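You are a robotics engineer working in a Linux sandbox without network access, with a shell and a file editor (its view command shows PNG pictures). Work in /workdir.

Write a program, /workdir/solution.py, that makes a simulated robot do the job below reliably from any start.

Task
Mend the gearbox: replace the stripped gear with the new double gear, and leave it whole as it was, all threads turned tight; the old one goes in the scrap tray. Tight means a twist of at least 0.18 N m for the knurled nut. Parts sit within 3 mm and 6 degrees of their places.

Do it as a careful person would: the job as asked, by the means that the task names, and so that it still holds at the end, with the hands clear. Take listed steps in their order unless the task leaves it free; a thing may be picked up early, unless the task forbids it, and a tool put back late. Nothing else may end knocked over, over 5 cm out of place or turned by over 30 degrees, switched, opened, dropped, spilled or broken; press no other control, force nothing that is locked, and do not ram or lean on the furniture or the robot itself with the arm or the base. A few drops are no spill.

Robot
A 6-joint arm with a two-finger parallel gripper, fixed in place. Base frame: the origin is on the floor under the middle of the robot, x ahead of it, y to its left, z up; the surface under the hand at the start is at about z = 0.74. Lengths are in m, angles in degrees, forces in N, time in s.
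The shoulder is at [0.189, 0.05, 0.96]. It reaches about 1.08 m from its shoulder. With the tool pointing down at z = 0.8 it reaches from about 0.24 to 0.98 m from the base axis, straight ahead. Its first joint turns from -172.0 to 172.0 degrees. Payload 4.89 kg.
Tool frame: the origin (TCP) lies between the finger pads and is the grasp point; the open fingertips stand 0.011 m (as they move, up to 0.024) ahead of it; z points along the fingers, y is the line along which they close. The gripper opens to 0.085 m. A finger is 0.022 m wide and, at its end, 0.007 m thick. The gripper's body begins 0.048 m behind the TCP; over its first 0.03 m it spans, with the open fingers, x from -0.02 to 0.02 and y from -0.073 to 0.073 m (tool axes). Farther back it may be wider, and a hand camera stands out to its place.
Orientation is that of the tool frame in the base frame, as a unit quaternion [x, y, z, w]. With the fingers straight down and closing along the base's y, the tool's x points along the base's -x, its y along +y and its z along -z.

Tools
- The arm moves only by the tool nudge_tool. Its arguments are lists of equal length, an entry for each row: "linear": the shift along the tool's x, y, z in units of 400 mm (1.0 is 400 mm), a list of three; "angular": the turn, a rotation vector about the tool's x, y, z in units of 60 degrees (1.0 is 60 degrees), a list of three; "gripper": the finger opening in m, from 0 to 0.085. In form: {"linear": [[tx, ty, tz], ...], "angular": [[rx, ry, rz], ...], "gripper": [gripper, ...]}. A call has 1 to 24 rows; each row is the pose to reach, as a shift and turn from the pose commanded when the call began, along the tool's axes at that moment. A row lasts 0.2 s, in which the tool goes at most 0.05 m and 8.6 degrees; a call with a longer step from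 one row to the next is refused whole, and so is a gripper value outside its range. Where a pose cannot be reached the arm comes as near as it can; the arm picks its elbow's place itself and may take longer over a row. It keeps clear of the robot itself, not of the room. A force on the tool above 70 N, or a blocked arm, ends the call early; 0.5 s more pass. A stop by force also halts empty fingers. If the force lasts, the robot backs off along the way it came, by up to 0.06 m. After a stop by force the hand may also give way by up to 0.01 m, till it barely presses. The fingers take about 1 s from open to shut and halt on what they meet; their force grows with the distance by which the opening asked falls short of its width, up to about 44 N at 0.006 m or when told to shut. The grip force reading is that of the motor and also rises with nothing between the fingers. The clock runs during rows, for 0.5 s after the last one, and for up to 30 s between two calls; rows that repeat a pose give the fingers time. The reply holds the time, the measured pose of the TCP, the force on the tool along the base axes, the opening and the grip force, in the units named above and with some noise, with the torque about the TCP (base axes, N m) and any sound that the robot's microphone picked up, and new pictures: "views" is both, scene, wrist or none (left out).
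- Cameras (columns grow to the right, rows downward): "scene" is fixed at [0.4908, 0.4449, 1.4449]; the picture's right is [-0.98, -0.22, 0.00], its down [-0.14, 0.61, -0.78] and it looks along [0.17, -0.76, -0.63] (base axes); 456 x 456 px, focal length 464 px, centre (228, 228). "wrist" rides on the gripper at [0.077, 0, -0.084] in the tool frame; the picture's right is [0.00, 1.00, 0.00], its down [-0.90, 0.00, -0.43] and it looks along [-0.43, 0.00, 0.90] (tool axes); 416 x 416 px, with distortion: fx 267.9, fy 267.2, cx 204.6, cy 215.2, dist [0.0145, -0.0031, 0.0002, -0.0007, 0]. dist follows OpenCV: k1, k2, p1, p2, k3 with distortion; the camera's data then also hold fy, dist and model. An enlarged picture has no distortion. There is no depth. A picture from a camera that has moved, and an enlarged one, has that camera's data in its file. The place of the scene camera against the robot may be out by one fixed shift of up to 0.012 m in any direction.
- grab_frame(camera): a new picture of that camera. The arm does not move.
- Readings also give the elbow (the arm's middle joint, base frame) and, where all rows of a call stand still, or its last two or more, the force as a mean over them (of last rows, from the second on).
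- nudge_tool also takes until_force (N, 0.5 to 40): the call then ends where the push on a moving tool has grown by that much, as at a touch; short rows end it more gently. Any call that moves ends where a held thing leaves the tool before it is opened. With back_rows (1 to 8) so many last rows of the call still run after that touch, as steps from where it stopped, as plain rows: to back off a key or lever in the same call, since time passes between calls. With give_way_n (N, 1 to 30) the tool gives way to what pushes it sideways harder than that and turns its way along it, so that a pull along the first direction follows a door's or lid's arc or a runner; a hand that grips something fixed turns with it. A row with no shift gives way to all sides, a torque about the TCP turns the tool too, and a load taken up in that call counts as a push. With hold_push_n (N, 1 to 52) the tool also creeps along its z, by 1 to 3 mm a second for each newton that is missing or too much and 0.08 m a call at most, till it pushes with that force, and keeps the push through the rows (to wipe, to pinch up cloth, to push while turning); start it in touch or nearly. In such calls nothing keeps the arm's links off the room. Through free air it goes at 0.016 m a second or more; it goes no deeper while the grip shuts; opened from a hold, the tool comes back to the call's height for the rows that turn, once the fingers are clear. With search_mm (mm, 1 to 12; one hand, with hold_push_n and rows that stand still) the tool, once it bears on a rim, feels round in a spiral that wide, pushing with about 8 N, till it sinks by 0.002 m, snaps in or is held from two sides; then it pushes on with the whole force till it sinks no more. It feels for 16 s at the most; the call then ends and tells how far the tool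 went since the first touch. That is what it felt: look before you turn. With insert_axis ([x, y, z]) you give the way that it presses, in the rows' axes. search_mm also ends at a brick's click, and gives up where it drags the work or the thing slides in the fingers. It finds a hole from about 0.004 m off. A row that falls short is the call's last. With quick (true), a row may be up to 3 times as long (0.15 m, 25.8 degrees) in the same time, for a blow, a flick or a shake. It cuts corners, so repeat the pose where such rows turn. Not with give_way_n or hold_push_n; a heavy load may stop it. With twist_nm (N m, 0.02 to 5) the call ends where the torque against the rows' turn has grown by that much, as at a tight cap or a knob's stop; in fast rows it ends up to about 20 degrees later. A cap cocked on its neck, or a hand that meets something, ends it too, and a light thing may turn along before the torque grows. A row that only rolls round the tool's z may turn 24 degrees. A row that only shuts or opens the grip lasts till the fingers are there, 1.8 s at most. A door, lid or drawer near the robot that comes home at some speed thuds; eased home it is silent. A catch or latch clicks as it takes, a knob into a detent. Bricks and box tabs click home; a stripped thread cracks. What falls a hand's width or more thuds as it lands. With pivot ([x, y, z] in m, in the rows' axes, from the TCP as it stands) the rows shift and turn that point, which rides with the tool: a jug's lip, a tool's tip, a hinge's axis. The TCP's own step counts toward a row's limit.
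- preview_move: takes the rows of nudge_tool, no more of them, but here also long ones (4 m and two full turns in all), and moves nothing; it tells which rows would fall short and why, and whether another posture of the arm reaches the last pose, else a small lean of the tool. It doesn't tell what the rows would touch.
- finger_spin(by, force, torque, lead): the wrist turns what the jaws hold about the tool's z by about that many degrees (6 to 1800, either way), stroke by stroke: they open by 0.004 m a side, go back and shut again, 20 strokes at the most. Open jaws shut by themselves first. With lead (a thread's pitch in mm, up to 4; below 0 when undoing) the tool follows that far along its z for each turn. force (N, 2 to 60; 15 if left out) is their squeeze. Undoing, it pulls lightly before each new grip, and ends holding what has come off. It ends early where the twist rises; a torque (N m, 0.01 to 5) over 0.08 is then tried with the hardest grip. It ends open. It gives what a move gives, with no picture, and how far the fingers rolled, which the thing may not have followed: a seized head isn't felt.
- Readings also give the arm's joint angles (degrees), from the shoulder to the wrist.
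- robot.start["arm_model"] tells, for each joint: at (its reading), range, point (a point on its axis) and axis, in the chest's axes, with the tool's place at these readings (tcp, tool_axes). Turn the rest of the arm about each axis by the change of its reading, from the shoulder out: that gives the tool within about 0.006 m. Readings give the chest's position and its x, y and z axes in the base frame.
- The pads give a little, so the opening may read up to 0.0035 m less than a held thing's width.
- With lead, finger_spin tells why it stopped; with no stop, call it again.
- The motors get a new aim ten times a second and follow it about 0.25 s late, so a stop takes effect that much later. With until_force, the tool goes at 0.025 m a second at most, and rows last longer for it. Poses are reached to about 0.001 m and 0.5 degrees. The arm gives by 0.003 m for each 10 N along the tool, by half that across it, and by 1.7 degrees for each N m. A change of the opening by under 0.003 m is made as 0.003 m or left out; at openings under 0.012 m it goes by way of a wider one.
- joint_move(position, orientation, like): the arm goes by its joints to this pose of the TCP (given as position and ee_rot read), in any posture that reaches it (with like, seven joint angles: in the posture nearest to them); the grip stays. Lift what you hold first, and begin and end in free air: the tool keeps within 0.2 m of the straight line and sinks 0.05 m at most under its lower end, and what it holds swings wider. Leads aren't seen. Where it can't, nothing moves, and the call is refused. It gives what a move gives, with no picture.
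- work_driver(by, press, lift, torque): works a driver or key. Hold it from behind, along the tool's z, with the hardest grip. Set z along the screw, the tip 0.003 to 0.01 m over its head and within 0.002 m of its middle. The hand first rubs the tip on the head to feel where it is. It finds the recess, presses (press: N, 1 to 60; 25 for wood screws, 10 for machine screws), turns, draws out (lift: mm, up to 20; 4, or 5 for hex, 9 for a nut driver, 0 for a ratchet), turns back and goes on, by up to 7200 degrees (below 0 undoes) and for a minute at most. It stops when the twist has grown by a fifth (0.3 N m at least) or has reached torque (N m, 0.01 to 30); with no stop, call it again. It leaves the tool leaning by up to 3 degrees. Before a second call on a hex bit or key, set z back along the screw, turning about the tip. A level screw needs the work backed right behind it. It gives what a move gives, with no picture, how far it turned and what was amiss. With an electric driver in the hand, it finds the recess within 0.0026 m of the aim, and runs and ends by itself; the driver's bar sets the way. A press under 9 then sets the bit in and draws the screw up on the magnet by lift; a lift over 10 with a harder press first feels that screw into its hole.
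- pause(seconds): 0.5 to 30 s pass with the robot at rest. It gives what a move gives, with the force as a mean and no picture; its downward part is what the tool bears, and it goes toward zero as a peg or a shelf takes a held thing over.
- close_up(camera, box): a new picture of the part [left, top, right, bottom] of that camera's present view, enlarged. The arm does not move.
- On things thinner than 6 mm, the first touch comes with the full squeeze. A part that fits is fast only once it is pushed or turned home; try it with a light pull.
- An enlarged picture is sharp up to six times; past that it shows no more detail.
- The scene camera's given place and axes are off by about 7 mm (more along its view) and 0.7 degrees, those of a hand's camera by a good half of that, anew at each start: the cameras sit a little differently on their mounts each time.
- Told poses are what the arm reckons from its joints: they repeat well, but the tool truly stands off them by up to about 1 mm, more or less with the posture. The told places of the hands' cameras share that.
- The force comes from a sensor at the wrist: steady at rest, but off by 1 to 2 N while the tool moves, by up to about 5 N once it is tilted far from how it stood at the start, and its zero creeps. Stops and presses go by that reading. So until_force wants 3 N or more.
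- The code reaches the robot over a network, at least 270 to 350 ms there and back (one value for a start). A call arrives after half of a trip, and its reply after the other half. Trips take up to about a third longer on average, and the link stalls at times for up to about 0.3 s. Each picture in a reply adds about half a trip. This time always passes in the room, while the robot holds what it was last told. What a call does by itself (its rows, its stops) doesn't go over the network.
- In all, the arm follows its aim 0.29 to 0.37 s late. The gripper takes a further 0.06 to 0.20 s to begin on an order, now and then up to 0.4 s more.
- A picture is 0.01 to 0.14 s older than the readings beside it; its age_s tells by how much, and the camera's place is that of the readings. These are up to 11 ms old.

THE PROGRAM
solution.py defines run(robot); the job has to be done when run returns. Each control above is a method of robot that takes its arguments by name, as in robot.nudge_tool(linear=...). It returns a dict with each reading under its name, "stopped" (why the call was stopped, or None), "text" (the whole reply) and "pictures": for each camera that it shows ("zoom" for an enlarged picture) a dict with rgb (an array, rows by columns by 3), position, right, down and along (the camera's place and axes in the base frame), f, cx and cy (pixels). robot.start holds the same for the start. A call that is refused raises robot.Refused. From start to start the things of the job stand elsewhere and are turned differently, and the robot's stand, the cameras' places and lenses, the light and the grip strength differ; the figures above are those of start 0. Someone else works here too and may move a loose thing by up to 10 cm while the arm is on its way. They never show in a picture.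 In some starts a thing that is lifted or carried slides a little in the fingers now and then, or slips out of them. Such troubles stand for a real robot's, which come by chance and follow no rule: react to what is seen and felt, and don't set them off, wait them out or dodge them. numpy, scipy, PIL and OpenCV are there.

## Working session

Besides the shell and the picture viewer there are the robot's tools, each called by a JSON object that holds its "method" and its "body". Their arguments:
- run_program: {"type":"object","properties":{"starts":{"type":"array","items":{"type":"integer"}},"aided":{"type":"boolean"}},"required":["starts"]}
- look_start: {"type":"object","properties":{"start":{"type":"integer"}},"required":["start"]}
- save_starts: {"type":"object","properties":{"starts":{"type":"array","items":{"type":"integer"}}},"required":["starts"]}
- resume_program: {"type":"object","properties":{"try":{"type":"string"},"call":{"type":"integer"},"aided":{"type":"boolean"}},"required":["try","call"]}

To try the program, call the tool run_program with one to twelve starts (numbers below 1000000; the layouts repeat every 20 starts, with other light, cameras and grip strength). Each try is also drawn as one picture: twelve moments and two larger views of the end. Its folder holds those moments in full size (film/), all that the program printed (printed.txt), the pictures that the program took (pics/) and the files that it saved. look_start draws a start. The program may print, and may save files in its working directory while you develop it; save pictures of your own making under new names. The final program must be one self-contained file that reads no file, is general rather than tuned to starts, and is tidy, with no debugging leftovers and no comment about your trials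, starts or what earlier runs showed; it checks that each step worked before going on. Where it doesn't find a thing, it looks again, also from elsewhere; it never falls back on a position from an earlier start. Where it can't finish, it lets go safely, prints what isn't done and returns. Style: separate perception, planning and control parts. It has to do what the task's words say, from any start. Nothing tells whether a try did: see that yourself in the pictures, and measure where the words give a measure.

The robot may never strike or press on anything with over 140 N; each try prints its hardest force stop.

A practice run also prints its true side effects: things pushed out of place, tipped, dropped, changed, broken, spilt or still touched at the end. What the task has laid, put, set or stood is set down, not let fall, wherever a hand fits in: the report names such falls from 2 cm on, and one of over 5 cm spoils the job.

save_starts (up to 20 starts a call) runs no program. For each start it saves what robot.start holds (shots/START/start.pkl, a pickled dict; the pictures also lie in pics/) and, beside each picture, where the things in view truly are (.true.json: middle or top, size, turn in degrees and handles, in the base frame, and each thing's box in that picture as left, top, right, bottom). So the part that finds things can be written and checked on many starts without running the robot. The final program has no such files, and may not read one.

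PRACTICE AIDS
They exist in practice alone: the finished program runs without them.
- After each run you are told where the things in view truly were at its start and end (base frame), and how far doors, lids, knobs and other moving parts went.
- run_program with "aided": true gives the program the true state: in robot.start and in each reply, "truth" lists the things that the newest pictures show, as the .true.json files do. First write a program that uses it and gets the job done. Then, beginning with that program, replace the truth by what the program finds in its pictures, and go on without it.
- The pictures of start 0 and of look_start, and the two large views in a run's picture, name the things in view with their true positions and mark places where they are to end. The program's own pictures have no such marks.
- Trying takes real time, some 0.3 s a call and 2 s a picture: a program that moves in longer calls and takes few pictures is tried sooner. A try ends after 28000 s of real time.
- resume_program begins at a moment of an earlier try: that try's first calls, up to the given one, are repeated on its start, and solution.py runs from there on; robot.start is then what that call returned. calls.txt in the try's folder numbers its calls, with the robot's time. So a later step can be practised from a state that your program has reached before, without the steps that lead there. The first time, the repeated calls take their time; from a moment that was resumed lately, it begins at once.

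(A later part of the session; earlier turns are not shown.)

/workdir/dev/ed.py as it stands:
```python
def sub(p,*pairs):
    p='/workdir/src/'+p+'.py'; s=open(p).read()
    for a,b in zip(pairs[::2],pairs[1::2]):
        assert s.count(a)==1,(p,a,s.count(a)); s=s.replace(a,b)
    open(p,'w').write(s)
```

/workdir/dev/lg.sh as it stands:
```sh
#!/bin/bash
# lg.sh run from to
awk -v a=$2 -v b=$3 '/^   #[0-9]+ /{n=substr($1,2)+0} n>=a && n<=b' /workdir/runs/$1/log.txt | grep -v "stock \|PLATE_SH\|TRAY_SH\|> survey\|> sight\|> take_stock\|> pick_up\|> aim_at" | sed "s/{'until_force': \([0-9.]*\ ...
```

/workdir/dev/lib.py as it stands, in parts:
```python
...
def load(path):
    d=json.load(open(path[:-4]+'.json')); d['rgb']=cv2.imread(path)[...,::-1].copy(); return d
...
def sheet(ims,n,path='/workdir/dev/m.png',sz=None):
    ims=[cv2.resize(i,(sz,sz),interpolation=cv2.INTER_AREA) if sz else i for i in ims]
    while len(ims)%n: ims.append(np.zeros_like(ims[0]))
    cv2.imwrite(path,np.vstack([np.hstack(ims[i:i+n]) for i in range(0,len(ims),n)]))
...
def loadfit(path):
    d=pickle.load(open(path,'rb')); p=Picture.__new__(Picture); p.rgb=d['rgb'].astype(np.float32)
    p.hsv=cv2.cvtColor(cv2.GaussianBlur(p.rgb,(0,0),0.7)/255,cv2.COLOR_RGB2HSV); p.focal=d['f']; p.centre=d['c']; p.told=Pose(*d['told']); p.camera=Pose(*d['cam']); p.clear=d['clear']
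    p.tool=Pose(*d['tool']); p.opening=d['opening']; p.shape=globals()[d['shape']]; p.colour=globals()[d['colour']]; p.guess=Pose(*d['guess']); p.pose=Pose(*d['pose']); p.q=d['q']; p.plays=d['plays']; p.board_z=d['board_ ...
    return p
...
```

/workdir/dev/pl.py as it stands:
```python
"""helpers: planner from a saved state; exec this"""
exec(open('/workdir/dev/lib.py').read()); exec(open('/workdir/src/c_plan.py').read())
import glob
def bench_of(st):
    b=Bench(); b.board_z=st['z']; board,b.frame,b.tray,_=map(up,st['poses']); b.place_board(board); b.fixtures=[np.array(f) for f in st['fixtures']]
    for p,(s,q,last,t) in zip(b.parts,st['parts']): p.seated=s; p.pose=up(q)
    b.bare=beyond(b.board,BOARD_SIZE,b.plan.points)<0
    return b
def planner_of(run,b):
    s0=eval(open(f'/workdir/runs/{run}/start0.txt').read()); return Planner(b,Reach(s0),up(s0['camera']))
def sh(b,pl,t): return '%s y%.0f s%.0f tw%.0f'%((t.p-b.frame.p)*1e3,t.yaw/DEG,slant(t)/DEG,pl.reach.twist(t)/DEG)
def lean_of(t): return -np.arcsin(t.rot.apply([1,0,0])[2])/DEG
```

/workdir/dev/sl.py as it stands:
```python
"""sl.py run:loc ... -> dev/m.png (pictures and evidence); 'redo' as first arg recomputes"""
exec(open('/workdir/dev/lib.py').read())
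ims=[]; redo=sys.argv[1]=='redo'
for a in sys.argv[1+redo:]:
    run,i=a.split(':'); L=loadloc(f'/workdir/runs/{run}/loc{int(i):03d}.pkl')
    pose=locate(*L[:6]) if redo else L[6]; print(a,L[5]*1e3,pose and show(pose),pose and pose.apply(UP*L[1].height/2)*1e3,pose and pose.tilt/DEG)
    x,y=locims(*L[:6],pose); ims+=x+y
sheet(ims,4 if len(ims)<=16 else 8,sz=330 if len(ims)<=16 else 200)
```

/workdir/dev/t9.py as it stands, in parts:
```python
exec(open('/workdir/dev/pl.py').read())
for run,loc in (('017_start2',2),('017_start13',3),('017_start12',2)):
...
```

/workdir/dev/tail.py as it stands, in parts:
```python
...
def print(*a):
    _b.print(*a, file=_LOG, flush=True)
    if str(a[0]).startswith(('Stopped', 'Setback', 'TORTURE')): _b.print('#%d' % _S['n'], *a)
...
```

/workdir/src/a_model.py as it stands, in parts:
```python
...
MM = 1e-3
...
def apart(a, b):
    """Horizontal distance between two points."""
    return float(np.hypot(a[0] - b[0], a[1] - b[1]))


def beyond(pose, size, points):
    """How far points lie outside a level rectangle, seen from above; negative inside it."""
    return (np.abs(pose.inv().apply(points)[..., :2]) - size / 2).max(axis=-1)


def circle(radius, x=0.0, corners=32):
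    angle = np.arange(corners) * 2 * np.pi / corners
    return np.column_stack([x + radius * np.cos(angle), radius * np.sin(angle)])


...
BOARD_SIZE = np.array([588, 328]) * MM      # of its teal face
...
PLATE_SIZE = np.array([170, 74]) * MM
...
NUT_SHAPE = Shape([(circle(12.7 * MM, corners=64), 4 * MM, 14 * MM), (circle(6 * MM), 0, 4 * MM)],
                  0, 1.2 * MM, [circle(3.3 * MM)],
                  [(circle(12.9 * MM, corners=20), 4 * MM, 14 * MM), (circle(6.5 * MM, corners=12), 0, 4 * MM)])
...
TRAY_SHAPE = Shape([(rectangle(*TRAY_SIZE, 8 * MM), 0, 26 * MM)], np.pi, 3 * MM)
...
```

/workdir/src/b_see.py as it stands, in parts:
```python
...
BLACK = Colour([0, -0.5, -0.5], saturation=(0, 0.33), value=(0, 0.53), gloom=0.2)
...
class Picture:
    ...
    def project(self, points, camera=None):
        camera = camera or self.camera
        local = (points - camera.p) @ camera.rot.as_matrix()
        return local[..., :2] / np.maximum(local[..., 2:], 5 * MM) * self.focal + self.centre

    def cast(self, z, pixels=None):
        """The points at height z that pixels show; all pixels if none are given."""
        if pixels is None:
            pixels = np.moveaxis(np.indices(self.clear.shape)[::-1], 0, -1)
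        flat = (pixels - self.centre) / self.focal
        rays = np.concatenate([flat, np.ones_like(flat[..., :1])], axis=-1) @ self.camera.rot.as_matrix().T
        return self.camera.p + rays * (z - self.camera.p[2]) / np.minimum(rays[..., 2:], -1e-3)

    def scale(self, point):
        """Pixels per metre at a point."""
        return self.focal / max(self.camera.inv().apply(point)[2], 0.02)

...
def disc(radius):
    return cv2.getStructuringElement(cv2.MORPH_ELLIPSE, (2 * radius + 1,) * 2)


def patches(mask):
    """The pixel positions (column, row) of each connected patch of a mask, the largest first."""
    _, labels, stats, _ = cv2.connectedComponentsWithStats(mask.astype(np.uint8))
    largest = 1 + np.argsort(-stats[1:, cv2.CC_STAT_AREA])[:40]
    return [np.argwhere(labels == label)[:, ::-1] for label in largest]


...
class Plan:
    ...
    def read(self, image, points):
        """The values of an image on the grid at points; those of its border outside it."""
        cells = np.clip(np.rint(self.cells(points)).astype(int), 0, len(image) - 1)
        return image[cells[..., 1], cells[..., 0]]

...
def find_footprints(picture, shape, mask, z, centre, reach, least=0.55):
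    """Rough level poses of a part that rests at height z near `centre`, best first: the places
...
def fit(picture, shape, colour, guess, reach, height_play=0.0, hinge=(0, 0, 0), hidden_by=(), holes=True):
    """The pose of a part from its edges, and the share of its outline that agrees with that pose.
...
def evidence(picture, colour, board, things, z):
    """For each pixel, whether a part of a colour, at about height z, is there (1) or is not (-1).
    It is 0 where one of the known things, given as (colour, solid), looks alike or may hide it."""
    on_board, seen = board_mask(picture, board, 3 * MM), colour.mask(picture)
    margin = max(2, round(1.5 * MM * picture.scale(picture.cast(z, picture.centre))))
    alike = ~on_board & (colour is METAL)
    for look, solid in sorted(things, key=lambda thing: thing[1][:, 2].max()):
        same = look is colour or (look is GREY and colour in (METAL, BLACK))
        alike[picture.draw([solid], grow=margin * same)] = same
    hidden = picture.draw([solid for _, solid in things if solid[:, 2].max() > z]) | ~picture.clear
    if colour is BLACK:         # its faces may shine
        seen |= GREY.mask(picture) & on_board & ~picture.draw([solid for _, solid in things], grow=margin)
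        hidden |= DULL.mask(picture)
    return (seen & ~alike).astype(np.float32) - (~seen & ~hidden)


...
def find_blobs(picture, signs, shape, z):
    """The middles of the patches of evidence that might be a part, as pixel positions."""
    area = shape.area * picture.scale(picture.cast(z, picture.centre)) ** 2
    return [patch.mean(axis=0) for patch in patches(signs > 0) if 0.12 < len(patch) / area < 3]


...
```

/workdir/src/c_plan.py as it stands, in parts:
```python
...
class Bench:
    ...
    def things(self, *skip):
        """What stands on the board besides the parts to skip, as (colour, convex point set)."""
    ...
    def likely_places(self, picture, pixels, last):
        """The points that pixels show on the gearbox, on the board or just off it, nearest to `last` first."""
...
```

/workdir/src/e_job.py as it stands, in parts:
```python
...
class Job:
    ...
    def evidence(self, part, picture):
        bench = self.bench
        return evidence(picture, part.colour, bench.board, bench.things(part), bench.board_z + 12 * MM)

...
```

```bash
cd /workdir; dev/lg.sh 019_start42 226 345 200 | grep -v "^ #[0-9]* t[0-9]* -> .* o85.1 $"; grep -n "loc[0-9]" runs/019_start42/log.txt | cut -c1-200
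```

```text
Done: fit and tighten the first nut.
 > put_on knurled nut
 #230 t1069 -> [ 727.4 -568.7 867.5] yaw-179.8 s0 F[ 0.3 -0.3 -1.1] o42.2 
 #231 t1071 u8.0 -> [ 727.5 -568.8 837.2] yaw-179.4 s0 F[ 1. -0.3 -0.4] o42.2 
 fit41 #232 NUT_SHAPE BLACK q0.93 [ 728.32 -569.45 750.43] yaw 0.00 tilt 0.0 to 0 | d [-1.23 -0.4 0. ]
 #233 t1073 -> [ 728. -569.1 837.3] yaw-179.8 s0 F[ 0.8 0.1 -0.5] o42.2 
 grasp [ 728.32 -569.45 776.93] yaw 180.00 tilt 180.0 to 90 slant 0 w 26 [ 0. -0. -26.5] yaw -180.00 tilt 0.0 to 0
 #234 t1078 u5.0 -> [ 727.7 -569.2 776.4] yaw-179.8 s0 F[ 0.8 -0.7 -0.5] o42.2 
 #235 t1080 -> [ 727.7 -569.2 776.6] yaw-179.8 s0 F[ 0.75 -0.62 -0.64] o0.0 
 #236 t1083 -> [ 727.7 -569.2 776.6] yaw-179.8 s0 F[ 0.76 -0.66 -0.62] o41.6 
 #237 t1084 -> [ 728.2 -569.6 837.4] yaw-179.8 s0 F[ 0.5 -0.2 -1. ] o41.6 
Setback: the knurled nut did not come into the grip.
 #238 t1086 -> [ 727.9 -569.4 866.7] yaw-179.8 s0 F[ 0.8 -0.4 -0.8] o41.6 
 > find knurled nut
 > inspect knurled nut 
 loc1 #253 NUT_SHAPE near [ 670.08 -500.93 800.43] -> None mid None (1.3 s)
 = False
 > inspect knurled nut 
 loc2 #262 NUT_SHAPE near [ 654.32 -497.44 800.43] -> None mid None (1.3 s)
 = False
 > inspect knurled nut 
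 loc3 #271 NUT_SHAPE near [ 598.61 -566.38 760.43] -> None mid None (1.2 s)
 = False
 > inspect knurled nut 
 loc4 #282 NUT_SHAPE near [ 660.48 -510.69 800.43] -> [ 659.01 -530.35 772.37] yaw 99.00 tilt 1.0 to 99 mid [ 658.99 -530.23 779.37] (1.2 s)
 = True
 > put_on knurled nut
 > shove knurled nut
Setback: the knurled nut lay where the hand could not grip it.
 > find knurled nut
 > inspect knurled nut 
 loc5 #298 NUT_SHAPE near [ 654.18 -497.35 800.43] -> [ 652.5 -534.26 783.65] yaw 36.00 tilt 72.0 to 36 mid [ 657.89 -530.34 785.81] (1.4 s)
 = True
 > put_on knurled nut
 > shove knurled nut
Setback: the knurled nut lay where the hand could not grip it.
 > find knurled nut
 > inspect knurled nut 
 loc6 #314 NUT_SHAPE near [ 654.3 -497.09 800.43] -> None mid None (1.5 s)
 = False
 > inspect knurled nut 
 loc7 #323 NUT_SHAPE near [ 481.93 -585.62 760.43] -> None mid None (1.8 s)
 = False
 > inspect knurled nut 
 loc8 #332 NUT_SHAPE near [ 481.14 -479.43 760.43] -> None mid None (1.4 s)
 = False
 > inspect knurled nut 
 loc9 #341 NUT_SHAPE near [ 652.5 -534.26 785.43] -> None mid None (1.2 s)
 = False
 > inspect knurled nut 
433:    loc1 #253 NUT_SHAPE near [ 670.08 -500.93  800.43] -> None mid None (1.3 s)
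441:    loc2 #262 NUT_SHAPE near [ 654.32 -497.44  800.43] -> None mid None (1.3 s)
449:    loc3 #271 NUT_SHAPE near [ 598.61 -566.38  760.43] -> None mid None (1.2 s)
458:    loc4 #282 NUT_SHAPE near [ 660.48 -510.69  800.43] -> [ 659.01 -530.35  772.37] yaw 99.00 tilt 1.0 to 99 mid [ 658.99 -530.23  779.37] (1.2 s)
483:    loc5 #298 NUT_SHAPE near [ 654.18 -497.35  800.43] -> [ 652.5  -534.26  783.65] yaw 36.00 tilt 72.0 to 36 mid [ 657.89 -530.34  785.81] (1.4 s)
508:    loc6 #314 NUT_SHAPE near [ 654.3  -497.09  800.43] -> None mid None (1.5 s)
516:    loc7 #323 NUT_SHAPE near [ 481.93 -585.62  760.43] -> None mid None (1.8 s)
524:    loc8 #332 NUT_SHAPE near [ 481.14 -479.43  760.43] -> None mid None (1.4 s)
532:    loc9 #341 NUT_SHAPE near [ 652.5  -534.26  785.43] -> None mid None (1.2 s)
541:    loc10 #352 NUT_SHAPE near [ 643.01 -538.42  800.43] -> None mid None (1.2 s)
549:    loc11 #361 NUT_SHAPE near [ 660.5  -511.68  800.43] -> None mid None (1.1 s)
557:    loc12 #370 NUT_SHAPE near [ 612.76 -515.42  800.43] -> None mid None (1.2 s)
565:    loc13 #379 NUT_SHAPE near [ 652.5  -534.26  785.43] -> None mid None (1.2 s)
574:    loc14 #390 NUT_SHAPE near [ 619.58 -570.53  800.43] -> None mid None (1.1 s)
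582:    loc15 #399 NUT_SHAPE near [ 640.01 -583.75  760.43] -> None mid None (1.0 s)
590:    loc16 #408 NUT_SHAPE near [ 618.71 -460.45  800.43] -> None mid None (1.0 s)
598:    loc17 #417 NUT_SHAPE near [ 652.5  -534.26  785.43] -> None mid None (1.2 s)
607:    loc18 #428 NUT_SHAPE near [ 620.59 -565.26  800.43] -> None mid None (1.0 s)
615:    loc19 #437 NUT_SHAPE near [ 620.63 -457.49  800.43] -> None mid None (1.2 s)
623:    loc20 #446 NUT_SHAPE near [ 653.38 -690.79  760.43] -> None mid None (1.2 s)
631:    loc21 #455 NUT_SHAPE near [ 652.5  -534.26  785.43] -> None mid None (1.2 s)
```

View /workdir/runs/019_start42/film.png

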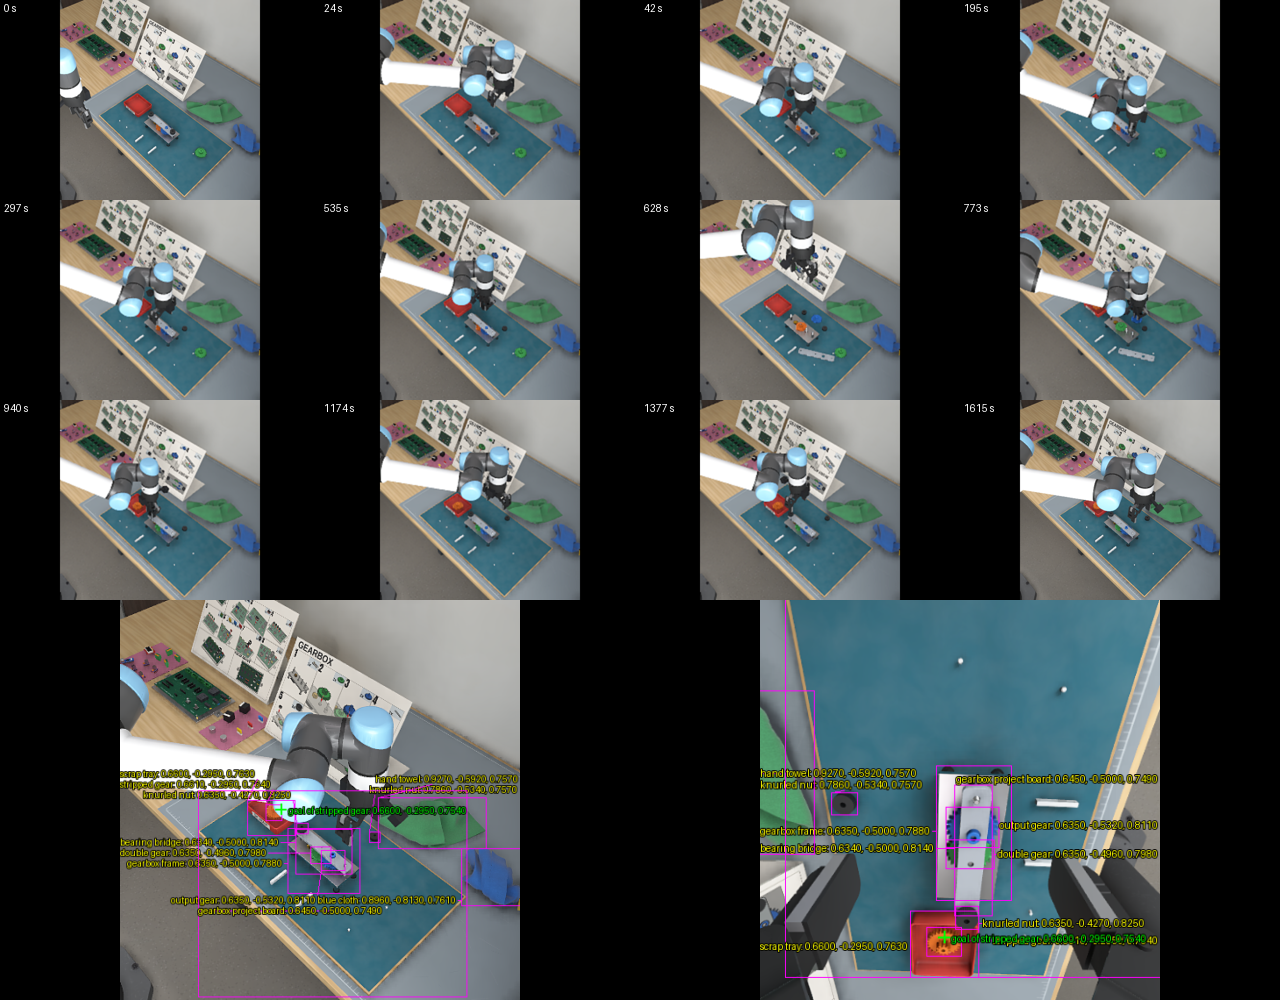

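```bash
cd /workdir; cat dev/lib.py; grep -n "fit4[0-9]" runs/019_start42/log.txt | cut -c1-160; ls runs/019_start42/pics | sed -n 1,400p | awk -F_ '$1>=238 && $1<=256'
```

```text
import json,sys,time
exec(open('/workdir/src/a_model.py').read()+open('/workdir/src/b_see.py').read())
np.set_printoptions(precision=2,suppress=True,linewidth=200)
def load(path):
    d=json.load(open(path[:-4]+'.json')); d['rgb']=cv2.imread(path)[...,::-1].copy(); return d
CAM=Pose([.077,0,-.0845],Rotation.from_matrix(np.array([[0,1,0],[-.9026,0,-.4305],[-.4305,0,.9026]]).T))
def pic(path,mount=Pose(),opening=.085):
    s=load(path); tool=told_camera(s)*CAM.inv(); p=Picture(s,mount,[tool.apply(h) for h in hand_solids(opening)]); p.tool=tool; return p
def overlay(p,shape,pose,hid=(),k=2):
    im=p.rgb.copy(); im[~p.clear]=im[~p.clear]*.7+[70,0,70]; im=cv2.resize(im,None,fx=k,fy=k,interpolation=cv2.INTER_CUBIC).clip(0,255).astype(np.uint8)
    for e,c in zip(visible_edges(p,shape,pose,hid),[(255,0,0),(255,255,0)]):
        for u in p.project(pose.apply(e[:,:3])): cv2.circle(im,tuple(np.rint((u+.5)*k-.5).astype(int)),1,c,-1)
    return im[...,::-1]
def sheet(ims,n,path='/workdir/dev/m.png',sz=None):
    ims=[cv2.resize(i,(sz,sz),interpolation=cv2.INTER_AREA) if sz else i for i in ims]
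    while len(ims)%n: ims.append(np.zeros_like(ims[0]))
    cv2.imwrite(path,np.vstack([np.hstack(ims[i:i+n]) for i in range(0,len(ims),n)]))
def show(pose,ref=Pose()):
    q=ref.inv()*pose; z=q.rot.apply(UP); return '%s yaw %.2f tilt %s'%(q.p*1e3,q.yaw/DEG,z[:2]/DEG)
import pickle
def loadfit(path):
    d=pickle.load(open(path,'rb')); p=Picture.__new__(Picture); p.rgb=d['rgb'].astype(np.float32)
    p.hsv=cv2.cvtColor(cv2.GaussianBlur(p.rgb,(0,0),0.7)/255,cv2.COLOR_RGB2HSV); p.focal=d['f']; p.centre=d['c']; p.told=Pose(*d['told']); p.camera=Pose(*d['cam']); p.clear=d['clear']
    p.tool=Pose(*d['tool']); p.opening=d['opening']; p.shape=globals()[d['shape']]; p.colour=globals()[d['colour']]; p.guess=Pose(*d['guess']); p.pose=Pose(*d['pose']); p.q=d['q']; p.plays=d['plays']; p.board_z=d['board_z']; p.name=d['shape']
    return p
def mkpic(d):
    p=Picture.__new__(Picture); p.rgb=d['rgb'].astype(np.float32)
    p.hsv=cv2.cvtColor(cv2.GaussianBlur(p.rgb,(0,0),0.7)/255,cv2.COLOR_RGB2HSV); p.focal=d['f']; p.centre=d['c']; p.told=Pose(*d['told']); p.camera=Pose(*d['cam']); p.clear=d['clear']; return p
def up(p): return None if p is None else Pose(p[0], Rotation.from_quat(p[1]))
def loadloc(path):
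    d=pickle.load(open(path,'rb')); G=globals()
    return [mkpic(p) for p in d['pictures']],G[d['shape']],G[d['colour']],up(d['board']),[(G['GREY' if c=='METAL' and s[:,2].max()<up(d['board']).p[2]+.0101 and s[:,2].max()>up(d['board']).p[2]+.0099 else c],s) for c,s in d['things']],d['near'],up(d['pose'])
def locims(pics,shape,colour,board,things,near,pose):
    a,b=[],[]
    for p in pics:
        im=p.rgb.clip(0,255).astype(np.uint8)[...,::-1].copy(); s=evidence(p,colour,board,things,board.p[2]+.012)
        e=np.zeros_like(im)+128; e[s>0]=255; e[s<0]=0
        if pose:
            m=p.draw([pose.apply(x) for x in shape.bulk]).astype(np.uint8)
            for i in (im,e): cv2.drawContours(i,cv2.findContours(m,cv2.RETR_LIST,cv2.CHAIN_APPROX_NONE)[0],-1,(0,0,255),1)
        a.append(im); b.append(e)
    while len(a)<4: a.append(a[0]*0); b.append(a[0]*0)
    return a,b
400:    fit40 #229 TRAY_SHAPE RED q0.92 [ 660.36 -295.31  750.43] yaw 90.17 tilt 0.0 to 0 | d [-0.18 -0.01  0.  ]
409:    fit41 #232 NUT_SHAPE BLACK q0.93 [ 728.32 -569.45  750.43] yaw 0.00 tilt 0.0 to 0 | d [-1.23 -0.4   0.  ]
421:    fit42 #240 PLATE_SHAPE METAL q0.90 [ 634.19 -501.09  785.43] yaw -89.84 tilt 0.0 to 0 | d [ 0.11 -0.03  0.  ]
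424:    fit43 #242 TRAY_SHAPE RED q0.96 [ 660.51 -295.71  750.43] yaw 90.14 tilt 0.0 to 0 | d [ 0.15 -0.4   0.  ]
471:    fit44 #285 PLATE_SHAPE METAL q0.90 [ 634.09 -501.17  785.43] yaw -89.83 tilt 0.0 to 0 | d [-0.1  -0.08  0.  ]
474:    fit45 #287 TRAY_SHAPE RED q0.96 [ 660.36 -295.25  750.43] yaw 90.15 tilt 0.0 to 0 | d [-0.15  0.46  0.  ]
496:    fit46 #301 PLATE_SHAPE METAL q0.94 [ 634.15 -501.12  785.43] yaw -89.83 tilt 0.0 to 0 | d [0.06 0.06 0.  ]
499:    fit47 #303 TRAY_SHAPE RED q0.96 [ 660.36 -295.51  750.43] yaw 90.16 tilt 0.0 to 0 | d [ 0.   -0.26  0.  ]
238_zoom.json
238_zoom.png
```

```bash
cd /workdir; cat > dev/t12.py <<'EOF'
exec(open('/workdir/dev/pl.py').read())
f='/workdir/runs/019_start42/fit043.pkl'; p=loadfit(f); d=pickle.load(open(f,'rb')); b=bench_of(d['state']); nut=b.nuts[0]
print([(q.name,q.pose and q.pose.p*1e3) for q in b.parts], len(b.fixtures),[ (x.mean(0)*1e3).round() for x in b.fixtures])
s=evidence(p,BLACK,b.board,b.things(nut),b.board_z+12*MM)
area=NUT_SHAPE.area*p.scale(p.cast(b.board_z,p.centre))**2
for pa in patches(s>0)[:14]: print(len(pa)/area, pa.mean(0), p.cast(b.board_z+.01,pa.mean(0))*1e3)
im=p.rgb.clip(0,255).astype(np.uint8)[...,::-1].copy(); e=np.zeros_like(im)+128; e[s>0]=255; e[s<0]=0
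sheet([im,e],2,sz=640); print(im.shape)
print(find_footprints(p,NUT_SHAPE,s>0,b.board_z,b.board.p,0.36))
EOF
python3 dev/t12.py
```

```text
[('knurled nut', None), ('knurled nut', array([ 633.99, -428.09,  818.43])), ('bearing bridge', array([ 634.19, -501.09,  810.43])), ('output gear', array([ 634.29, -533.69,  798.43])), ('stripped gear', array([ 659.98, -295.81,  754.43])), ('new double gear', array([ 634.18, -497.39,  788.43]))] 5 [array([ 530., -456.,  755.]), array([ 528., -546.,  755.]), array([ 530., -361.,  755.]), array([ 530., -307.,  755.]), array([ 550., -672.,  755.])]
9.991853587950573 [183.42 262.45] [ 877.45 -543.37  760.43]
3.487185369014089 [ 34.93 247.43] [ 840.34 -837.36  760.43]
3.309267748146023 [161.68 225.18] [ 791.83 -581.64  760.43]
2.953432506409891 [323.73 155.61] [ 660.51 -296.99  760.43]
2.1278947455820663 [141.09 378.17] [1240.12 -667.63  760.43]
0.9322883333486645 [370.95 163.96] [ 675.33 -213.31  760.43]
0.6547368447944819 [ 85.64 371.86] [1214.9  -807.9   760.43]
0.6476201399597593 [253.46 282.04] [ 927.92 -396.91  760.43]
0.5266361577694746 [ 82.54 235.2 ] [ 813.   -737.11  760.43]
0.39853547074446727 [286.29 288.88] [ 946.48 -325.23  760.43]
0.3558352417361315 [378.2  276.66] [ 914.84 -137.12  760.43]
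0.3131350127277957 [151.73 316.2 ] [1023.92 -620.92  760.43]
0.27043478371945995 [203.5 168. ] [ 680.9  -501.15  760.43]
0.27043478371945995 [ 26.79 282.16] [ 926.4  -878.02  760.43]
(416, 416, 3)
[<__main__.Pose object at 0x7f4c8ab59940>, <__main__.Pose object at 0x7f4c8abda040>]
```

View /workdir/dev/m.png

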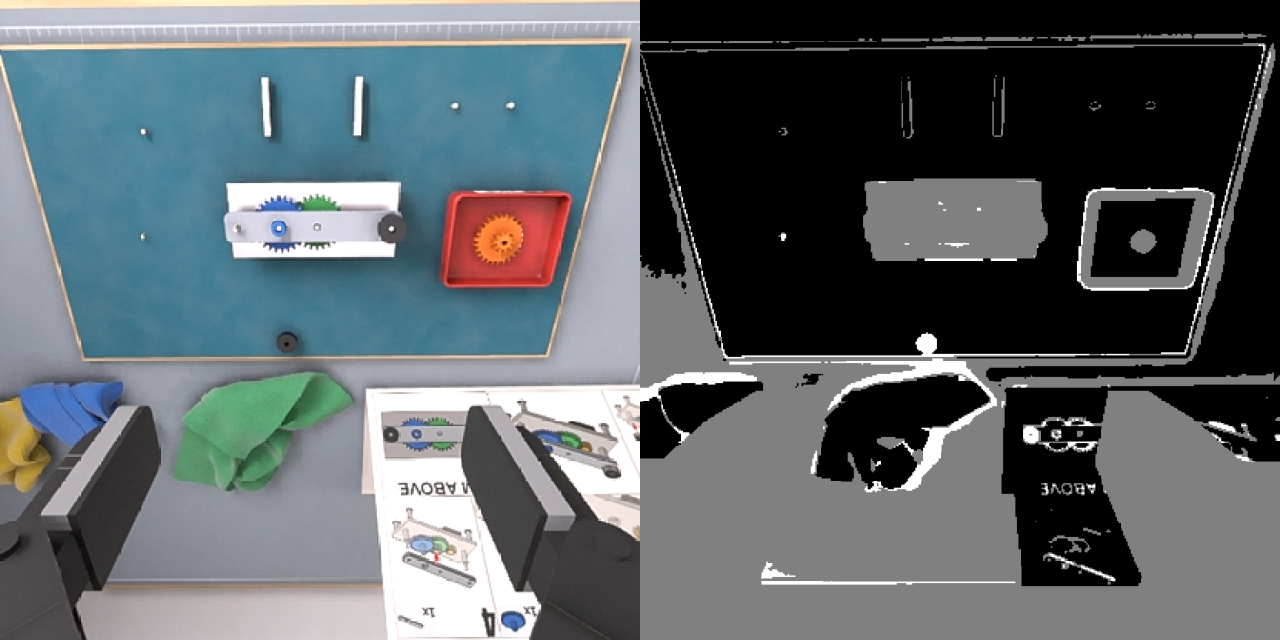

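```bash
cd /workdir; python3 dev/sl.py 019_start42:4 019_start42:5; cat dev/tl.py
```

```text
019_start42:4 [ 660.48 -510.69  800.43] [ 659.01 -530.35  772.37] yaw 99.00 tilt [-0.16  0.99] [ 658.99 -530.23  779.37] 0.9999999999999002
019_start42:5 [ 654.18 -497.35  800.43] [ 652.5  -534.26  783.65] yaw 36.00 tilt [44.08 32.03] [ 657.89 -530.34  785.81] 71.99999999999999
"""tl.py BATCHGLOB [shape] : redo all locates and compare with truth"""
exec(open('/workdir/dev/lib.py').read())
import glob,re
from multiprocessing import Pool
NAMES={'BLACK':'knurled nut','GREEN':'double gear','ORANGE':'stripped','BLUE':'output gear','METAL':'bearing bridge'}
items=[]
for run in sorted(glob.glob('/workdir/runs/'+sys.argv[1])):
    try: L=open(run+'/log.txt').read().split('\n')
    except FileNotFoundError: continue
    T=[]
    for l in L:
        m=re.match(r'\s+TRUE (.*?) \(([-0-9., ]+)\) (\S+) (\S+)',l)
        if m: T.append((m.group(1),np.array(eval(m.group(2))),m.group(3),m.group(4)))
        m=re.match(r'\s+loc(\d+) #\d+ (\w+)',l)
        if m and (len(sys.argv)<3 or sys.argv[2] in m.group(2)): items.append((run,int(m.group(1)),T[-40:]))
def one(a):
    run,i,T=a; L=loadloc(f'{run}/loc{i:03d}.pkl'); name=NAMES[[k for k in NAMES if globals()[k] is L[2]][0]]
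    T=[t for t in T if name in t[0] and (name!='double gear' or 'stripped' not in t[0])]
    near=[t for t in T if apart(t[1],L[5])<0.04]; t=near[-1] if near else None
    t0=time.time(); new=locate(*L[:6]); out='%s:%d %s'%(run[14:],i,name[:7])
    if t: out+=' true z%.0f tilt %s'%(t[1][2]*1e3,t[3])
    for p in (L[6],new):
        out+=' | '+('None' if p is None else ('%s'%((p.apply(UP*L[1].height/2)-t[1])*1e3).round(1) if t else 'NO TRUTH')+' tilt %.0f'%(p.tilt/DEG))
    return out+' %.1fs'%(time.time()-t0)
if __name__=='__main__':
    for r in Pool(2).imap(one,items): print(r)
```

View /workdir/dev/m.png

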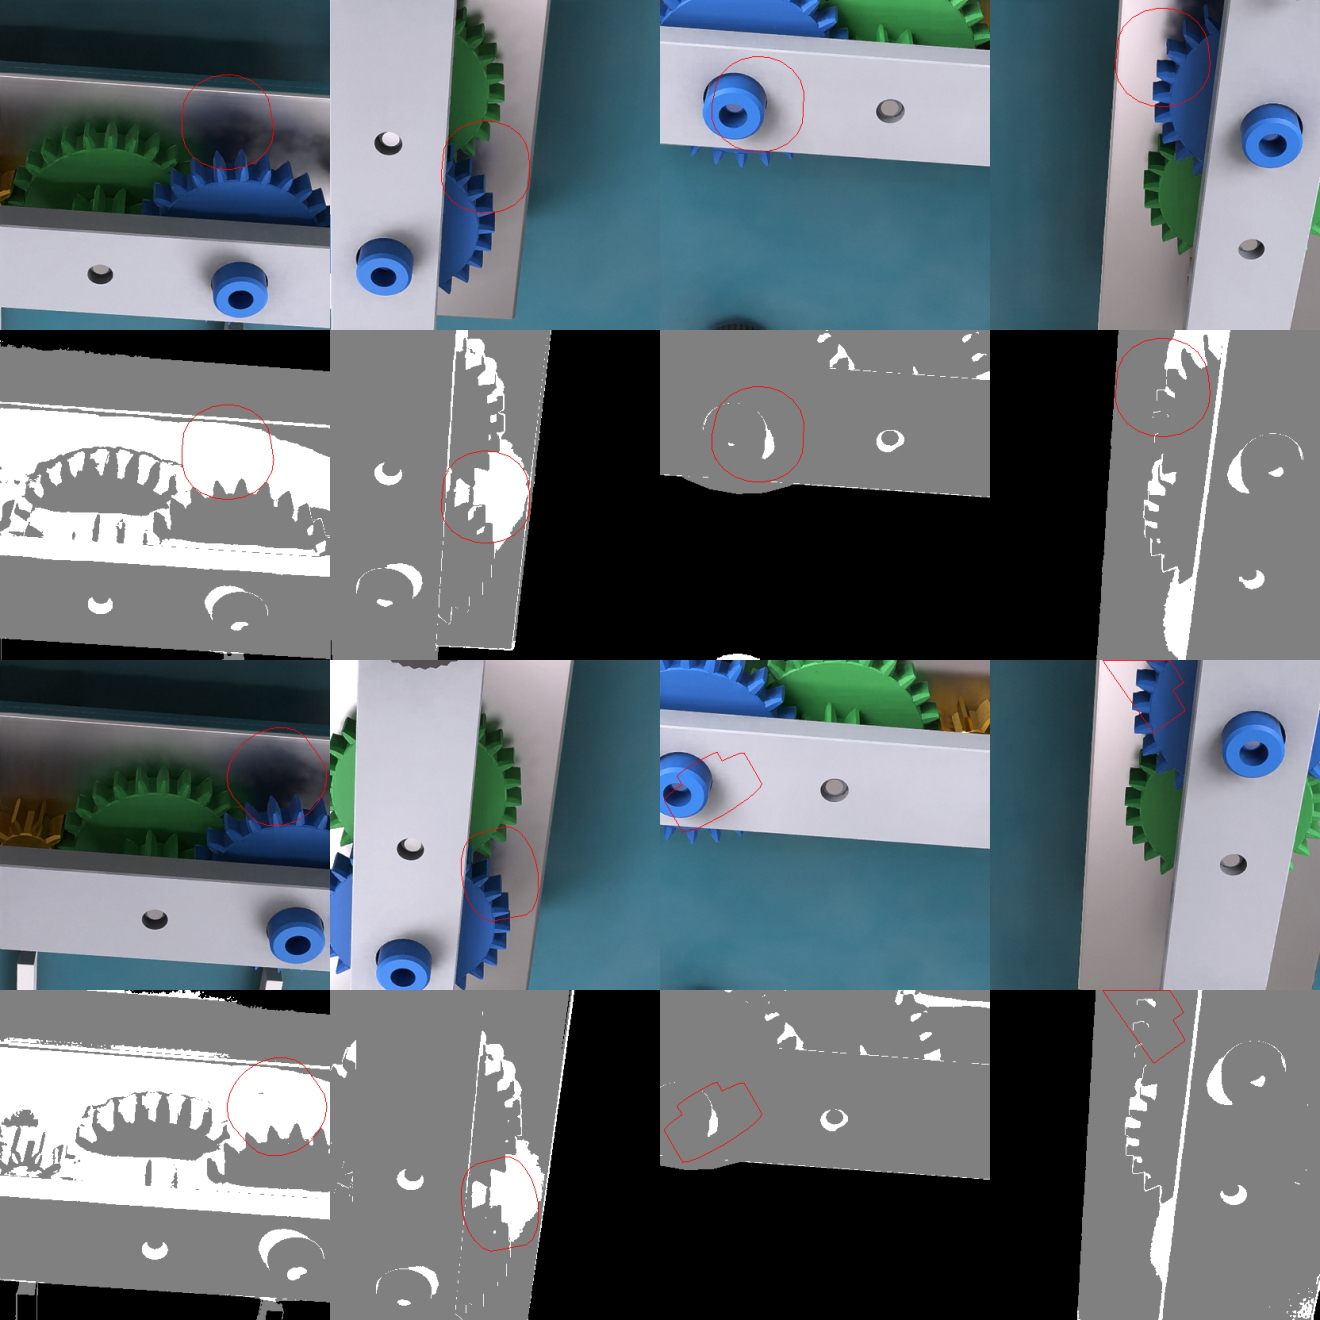

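```bash
cd /workdir; cat > dev/t13.py <<'EOF'
"""rank of the true blob in saved surveys; t13.py GLOB"""
exec(open('/workdir/dev/pl.py').read())
import re
from multiprocessing import Pool
items=[]
for run in sorted(glob.glob('/workdir/runs/'+sys.argv[1])):
    ids=[int(m) for m in re.findall(r'fit(\d+) #\d+ TRAY_SHAPE',open(run+'/log.txt').read())]
    items+=[f'{run}/fit{i:03d}.pkl' for i in ids[4::4]]
def one(f):
    p=loadfit(f); d=pickle.load(open(f,'rb')); b=bench_of(d['state']); out=[]
    if b.tray is None or any(q.pose is None for q in b.parts): return out
    for q in b.parts:
        if q.seated and q not in b.nuts: continue
        s=evidence(p,q.colour,b.board,b.things(q),b.board_z+12*MM)
        pts=b.likely_places(p,find_blobs(p,s,q.shape,b.board_z),q.pose.p)
        hit=bool(pts) and apart(pts[0],q.pose.p)<(0.02 if not q.shape.oblong else 0.04)
        fp=[x for x in find_footprints(p,q.shape,s>0,b.board_z,b.board.p,0.36) if beyond(b.board,BOARD_SIZE,x.p)<0<beyond(b.frame,PLATE_SIZE,x.p)] if not q.shape.oblong else []
        fh=[apart(x.p,q.pose.p)<0.012 for x in fp]
        out.append((q.name+(' seated' if q.seated else ''),hit,len(pts)-hit,any(fh),len(fh)-sum(fh),f[14:]))
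    return out
if __name__=='__main__':
    R=sum(Pool(2).map(one,items),[])
    for n in sorted({r[0] for r in R}):
        S=[r for r in R if r[0]==n]; print(n,len(S),'hit',sum(r[1] for r in S),'false/pic %.2f max %d'%(np.mean([r[2] for r in S]),max(r[2] for r in S)),'| footprint hit',sum(r[3] for r in S),'false',sum(r[4] for r in S),[r[5] for r in S if not r[1]][:4],[r[5] for r in S if r[4]][:4])
EOF
time python3 dev/t13.py '01[89]_start*'
```

```text
bearing bridge 27 hit 27 false/pic 2.15 max 3 | footprint hit 0 false 0 [] []
knurled nut 64 hit 64 false/pic 11.08 max 23 | footprint hit 64 false 0 [] []
knurled nut seated 8 hit 6 false/pic 10.25 max 17 | footprint hit 0 false 2 ['018_start25/fit042.pkl', '018_start28/fit052.pkl'] ['019_start34/fit052.pkl', '019_start35/fit052.pkl']
new double gear 30 hit 30 false/pic 0.00 max 0 | footprint hit 30 false 0 [] []
output gear 24 hit 24 false/pic 0.00 max 0 | footprint hit 24 false 0 [] []
stripped gear 9 hit 9 false/pic 0.00 max 0 | footprint hit 9 false 0 [] []
real	0m21.085s
user	0m37.461s
sys	0m2.854s
```

```bash
cd /workdir; python3 dev/tl.py '01[5-9]_start*' > /tmp/tl_before.txt 2>&1; cat > /tmp/e3.py <<'EOF'
exec(open('/workdir/dev/ed.py').read())
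sub('b_see','''    return (seen & ~alike).astype(np.float32) - (~seen & ~hidden)''','''    stout = cv2.morphologyEx((seen & ~alike).astype(np.uint8), cv2.MORPH_OPEN, disc(margin))
    return stout.astype(np.float32) - (~seen & ~hidden)''',
'''    It is 0 where one of the known things, given as (colour, solid), looks alike or may hide it."""''',
'''    It is 0 on thin lines, and where a known thing, given as (colour, solid), looks alike or may hide it."""''')
EOF
python3 /tmp/e3.py;  python3 dev/t13.py '01[89]_start*'; python3 dev/t12.py; wc -l /tmp/tl_before.txt
```

```text
bearing bridge 27 hit 27 false/pic 0.44 max 2 | footprint hit 0 false 0 [] []
knurled nut 64 hit 64 false/pic 2.56 max 10 | footprint hit 64 false 0 [] []
knurled nut seated 8 hit 7 false/pic 3.25 max 7 | footprint hit 0 false 2 ['018_start25/fit042.pkl'] ['019_start34/fit052.pkl', '019_start35/fit052.pkl']
new double gear 30 hit 30 false/pic 0.00 max 0 | footprint hit 30 false 0 [] []
output gear 24 hit 24 false/pic 0.00 max 0 | footprint hit 24 false 0 [] []
stripped gear 9 hit 9 false/pic 0.00 max 0 | footprint hit 9 false 0 [] []
[('knurled nut', None), ('knurled nut', array([ 633.99, -428.09,  818.43])), ('bearing bridge', array([ 634.19, -501.09,  810.43])), ('output gear', array([ 634.29, -533.69,  798.43])), ('stripped gear', array([ 659.98, -295.81,  754.43])), ('new double gear', array([ 634.18, -497.39,  788.43]))] 5 [array([ 530., -456.,  755.]), array([ 528., -546.,  755.]), array([ 530., -361.,  755.]), array([ 530., -307.,  755.]), array([ 550., -672.,  755.])]
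3.7576201527335487 [181.53 240.84] [ 826.49 -545.16  760.43]
2.960549211244614 [186.56 296.69] [ 967.27 -539.9   760.43]
2.540663625995979 [ 42.04 245.34] [ 835.58 -821.92  760.43]
1.0675057252083944 [186.07 223.35] [ 788.12 -534.95  760.43]
0.6689702544639272 [  5.18 254.83] [ 857.52 -902.19  760.43]
0.5693363867778104 [253.44 282.11] [ 928.1  -396.95  760.43]
0.5408695674389199 [208.55 274.13] [ 906.95 -492.03  760.43]
0.3558352417361315 [ 83.86 372.52] [1217.47 -812.99  760.43]
(416, 416, 3)
[<__main__.Pose object at 0x7ff7de559940>, <__main__.Pose object at 0x7ff7de5da040>, <__main__.Pose object at 0x7ff7c3e07a10>, <__main__.Pose object at 0x7ff7c3e07890>]
148 /tmp/tl_before.txt
```

```bash
cd /workdir; cat > dev/t14.py <<'EOF'
exec(open('/workdir/dev/pl.py').read())
ims=[]
for a in sys.argv[1:]:
    run,i,k=a.split(':'); f=f'/workdir/runs/{run}/fit{int(i):03d}.pkl'; p=loadfit(f); d=pickle.load(open(f,'rb')); b=bench_of(d['state']); q=b.parts[int(k)]
    s=evidence(p,q.colour,b.board,b.things(q),b.board_z+12*MM)
    im=p.rgb.clip(0,255).astype(np.uint8)[...,::-1].copy(); e=np.zeros_like(im)+128; e[s>0]=255; e[s<0]=0
    for x in b.likely_places(p,find_blobs(p,s,q.shape,b.board_z),None): cv2.circle(e,tuple(np.rint(p.project(x)).astype(int)),10,(0,0,255),1)
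    ims+=[im,e]
sheet(ims,4)
EOF
cat >> dev/t13.py <<'EOF'
    print(sorted([(r[2],r[0],r[5]) for r in R])[-12:])
EOF
python3 dev/t13.py '01[89]_start*' | tail -1; python3 dev/t14.py 018_start25:42:1 019_start34:52:1 019_start35:52:1 019_start42:43:0
```

```text
[(4, 'knurled nut', '018_start27/fit012.pkl'), (4, 'knurled nut', '018_start27/fit012.pkl'), (4, 'knurled nut', '018_start29/fit011.pkl'), (4, 'knurled nut', '018_start29/fit011.pkl'), (5, 'knurled nut', '019_start35/fit010.pkl'), (5, 'knurled nut', '019_start35/fit010.pkl'), (6, 'knurled nut', '018_start25/fit011.pkl'), (6, 'knurled nut', '018_start25/fit011.pkl'), (7, 'knurled nut seated', '019_start35/fit052.pkl'), (7, 'knurled nut seated', '019_start35/fit052.pkl'), (10, 'knurled nut', '019_start33/fit012.pkl'), (10, 'knurled nut', '019_start33/fit012.pkl')]
```

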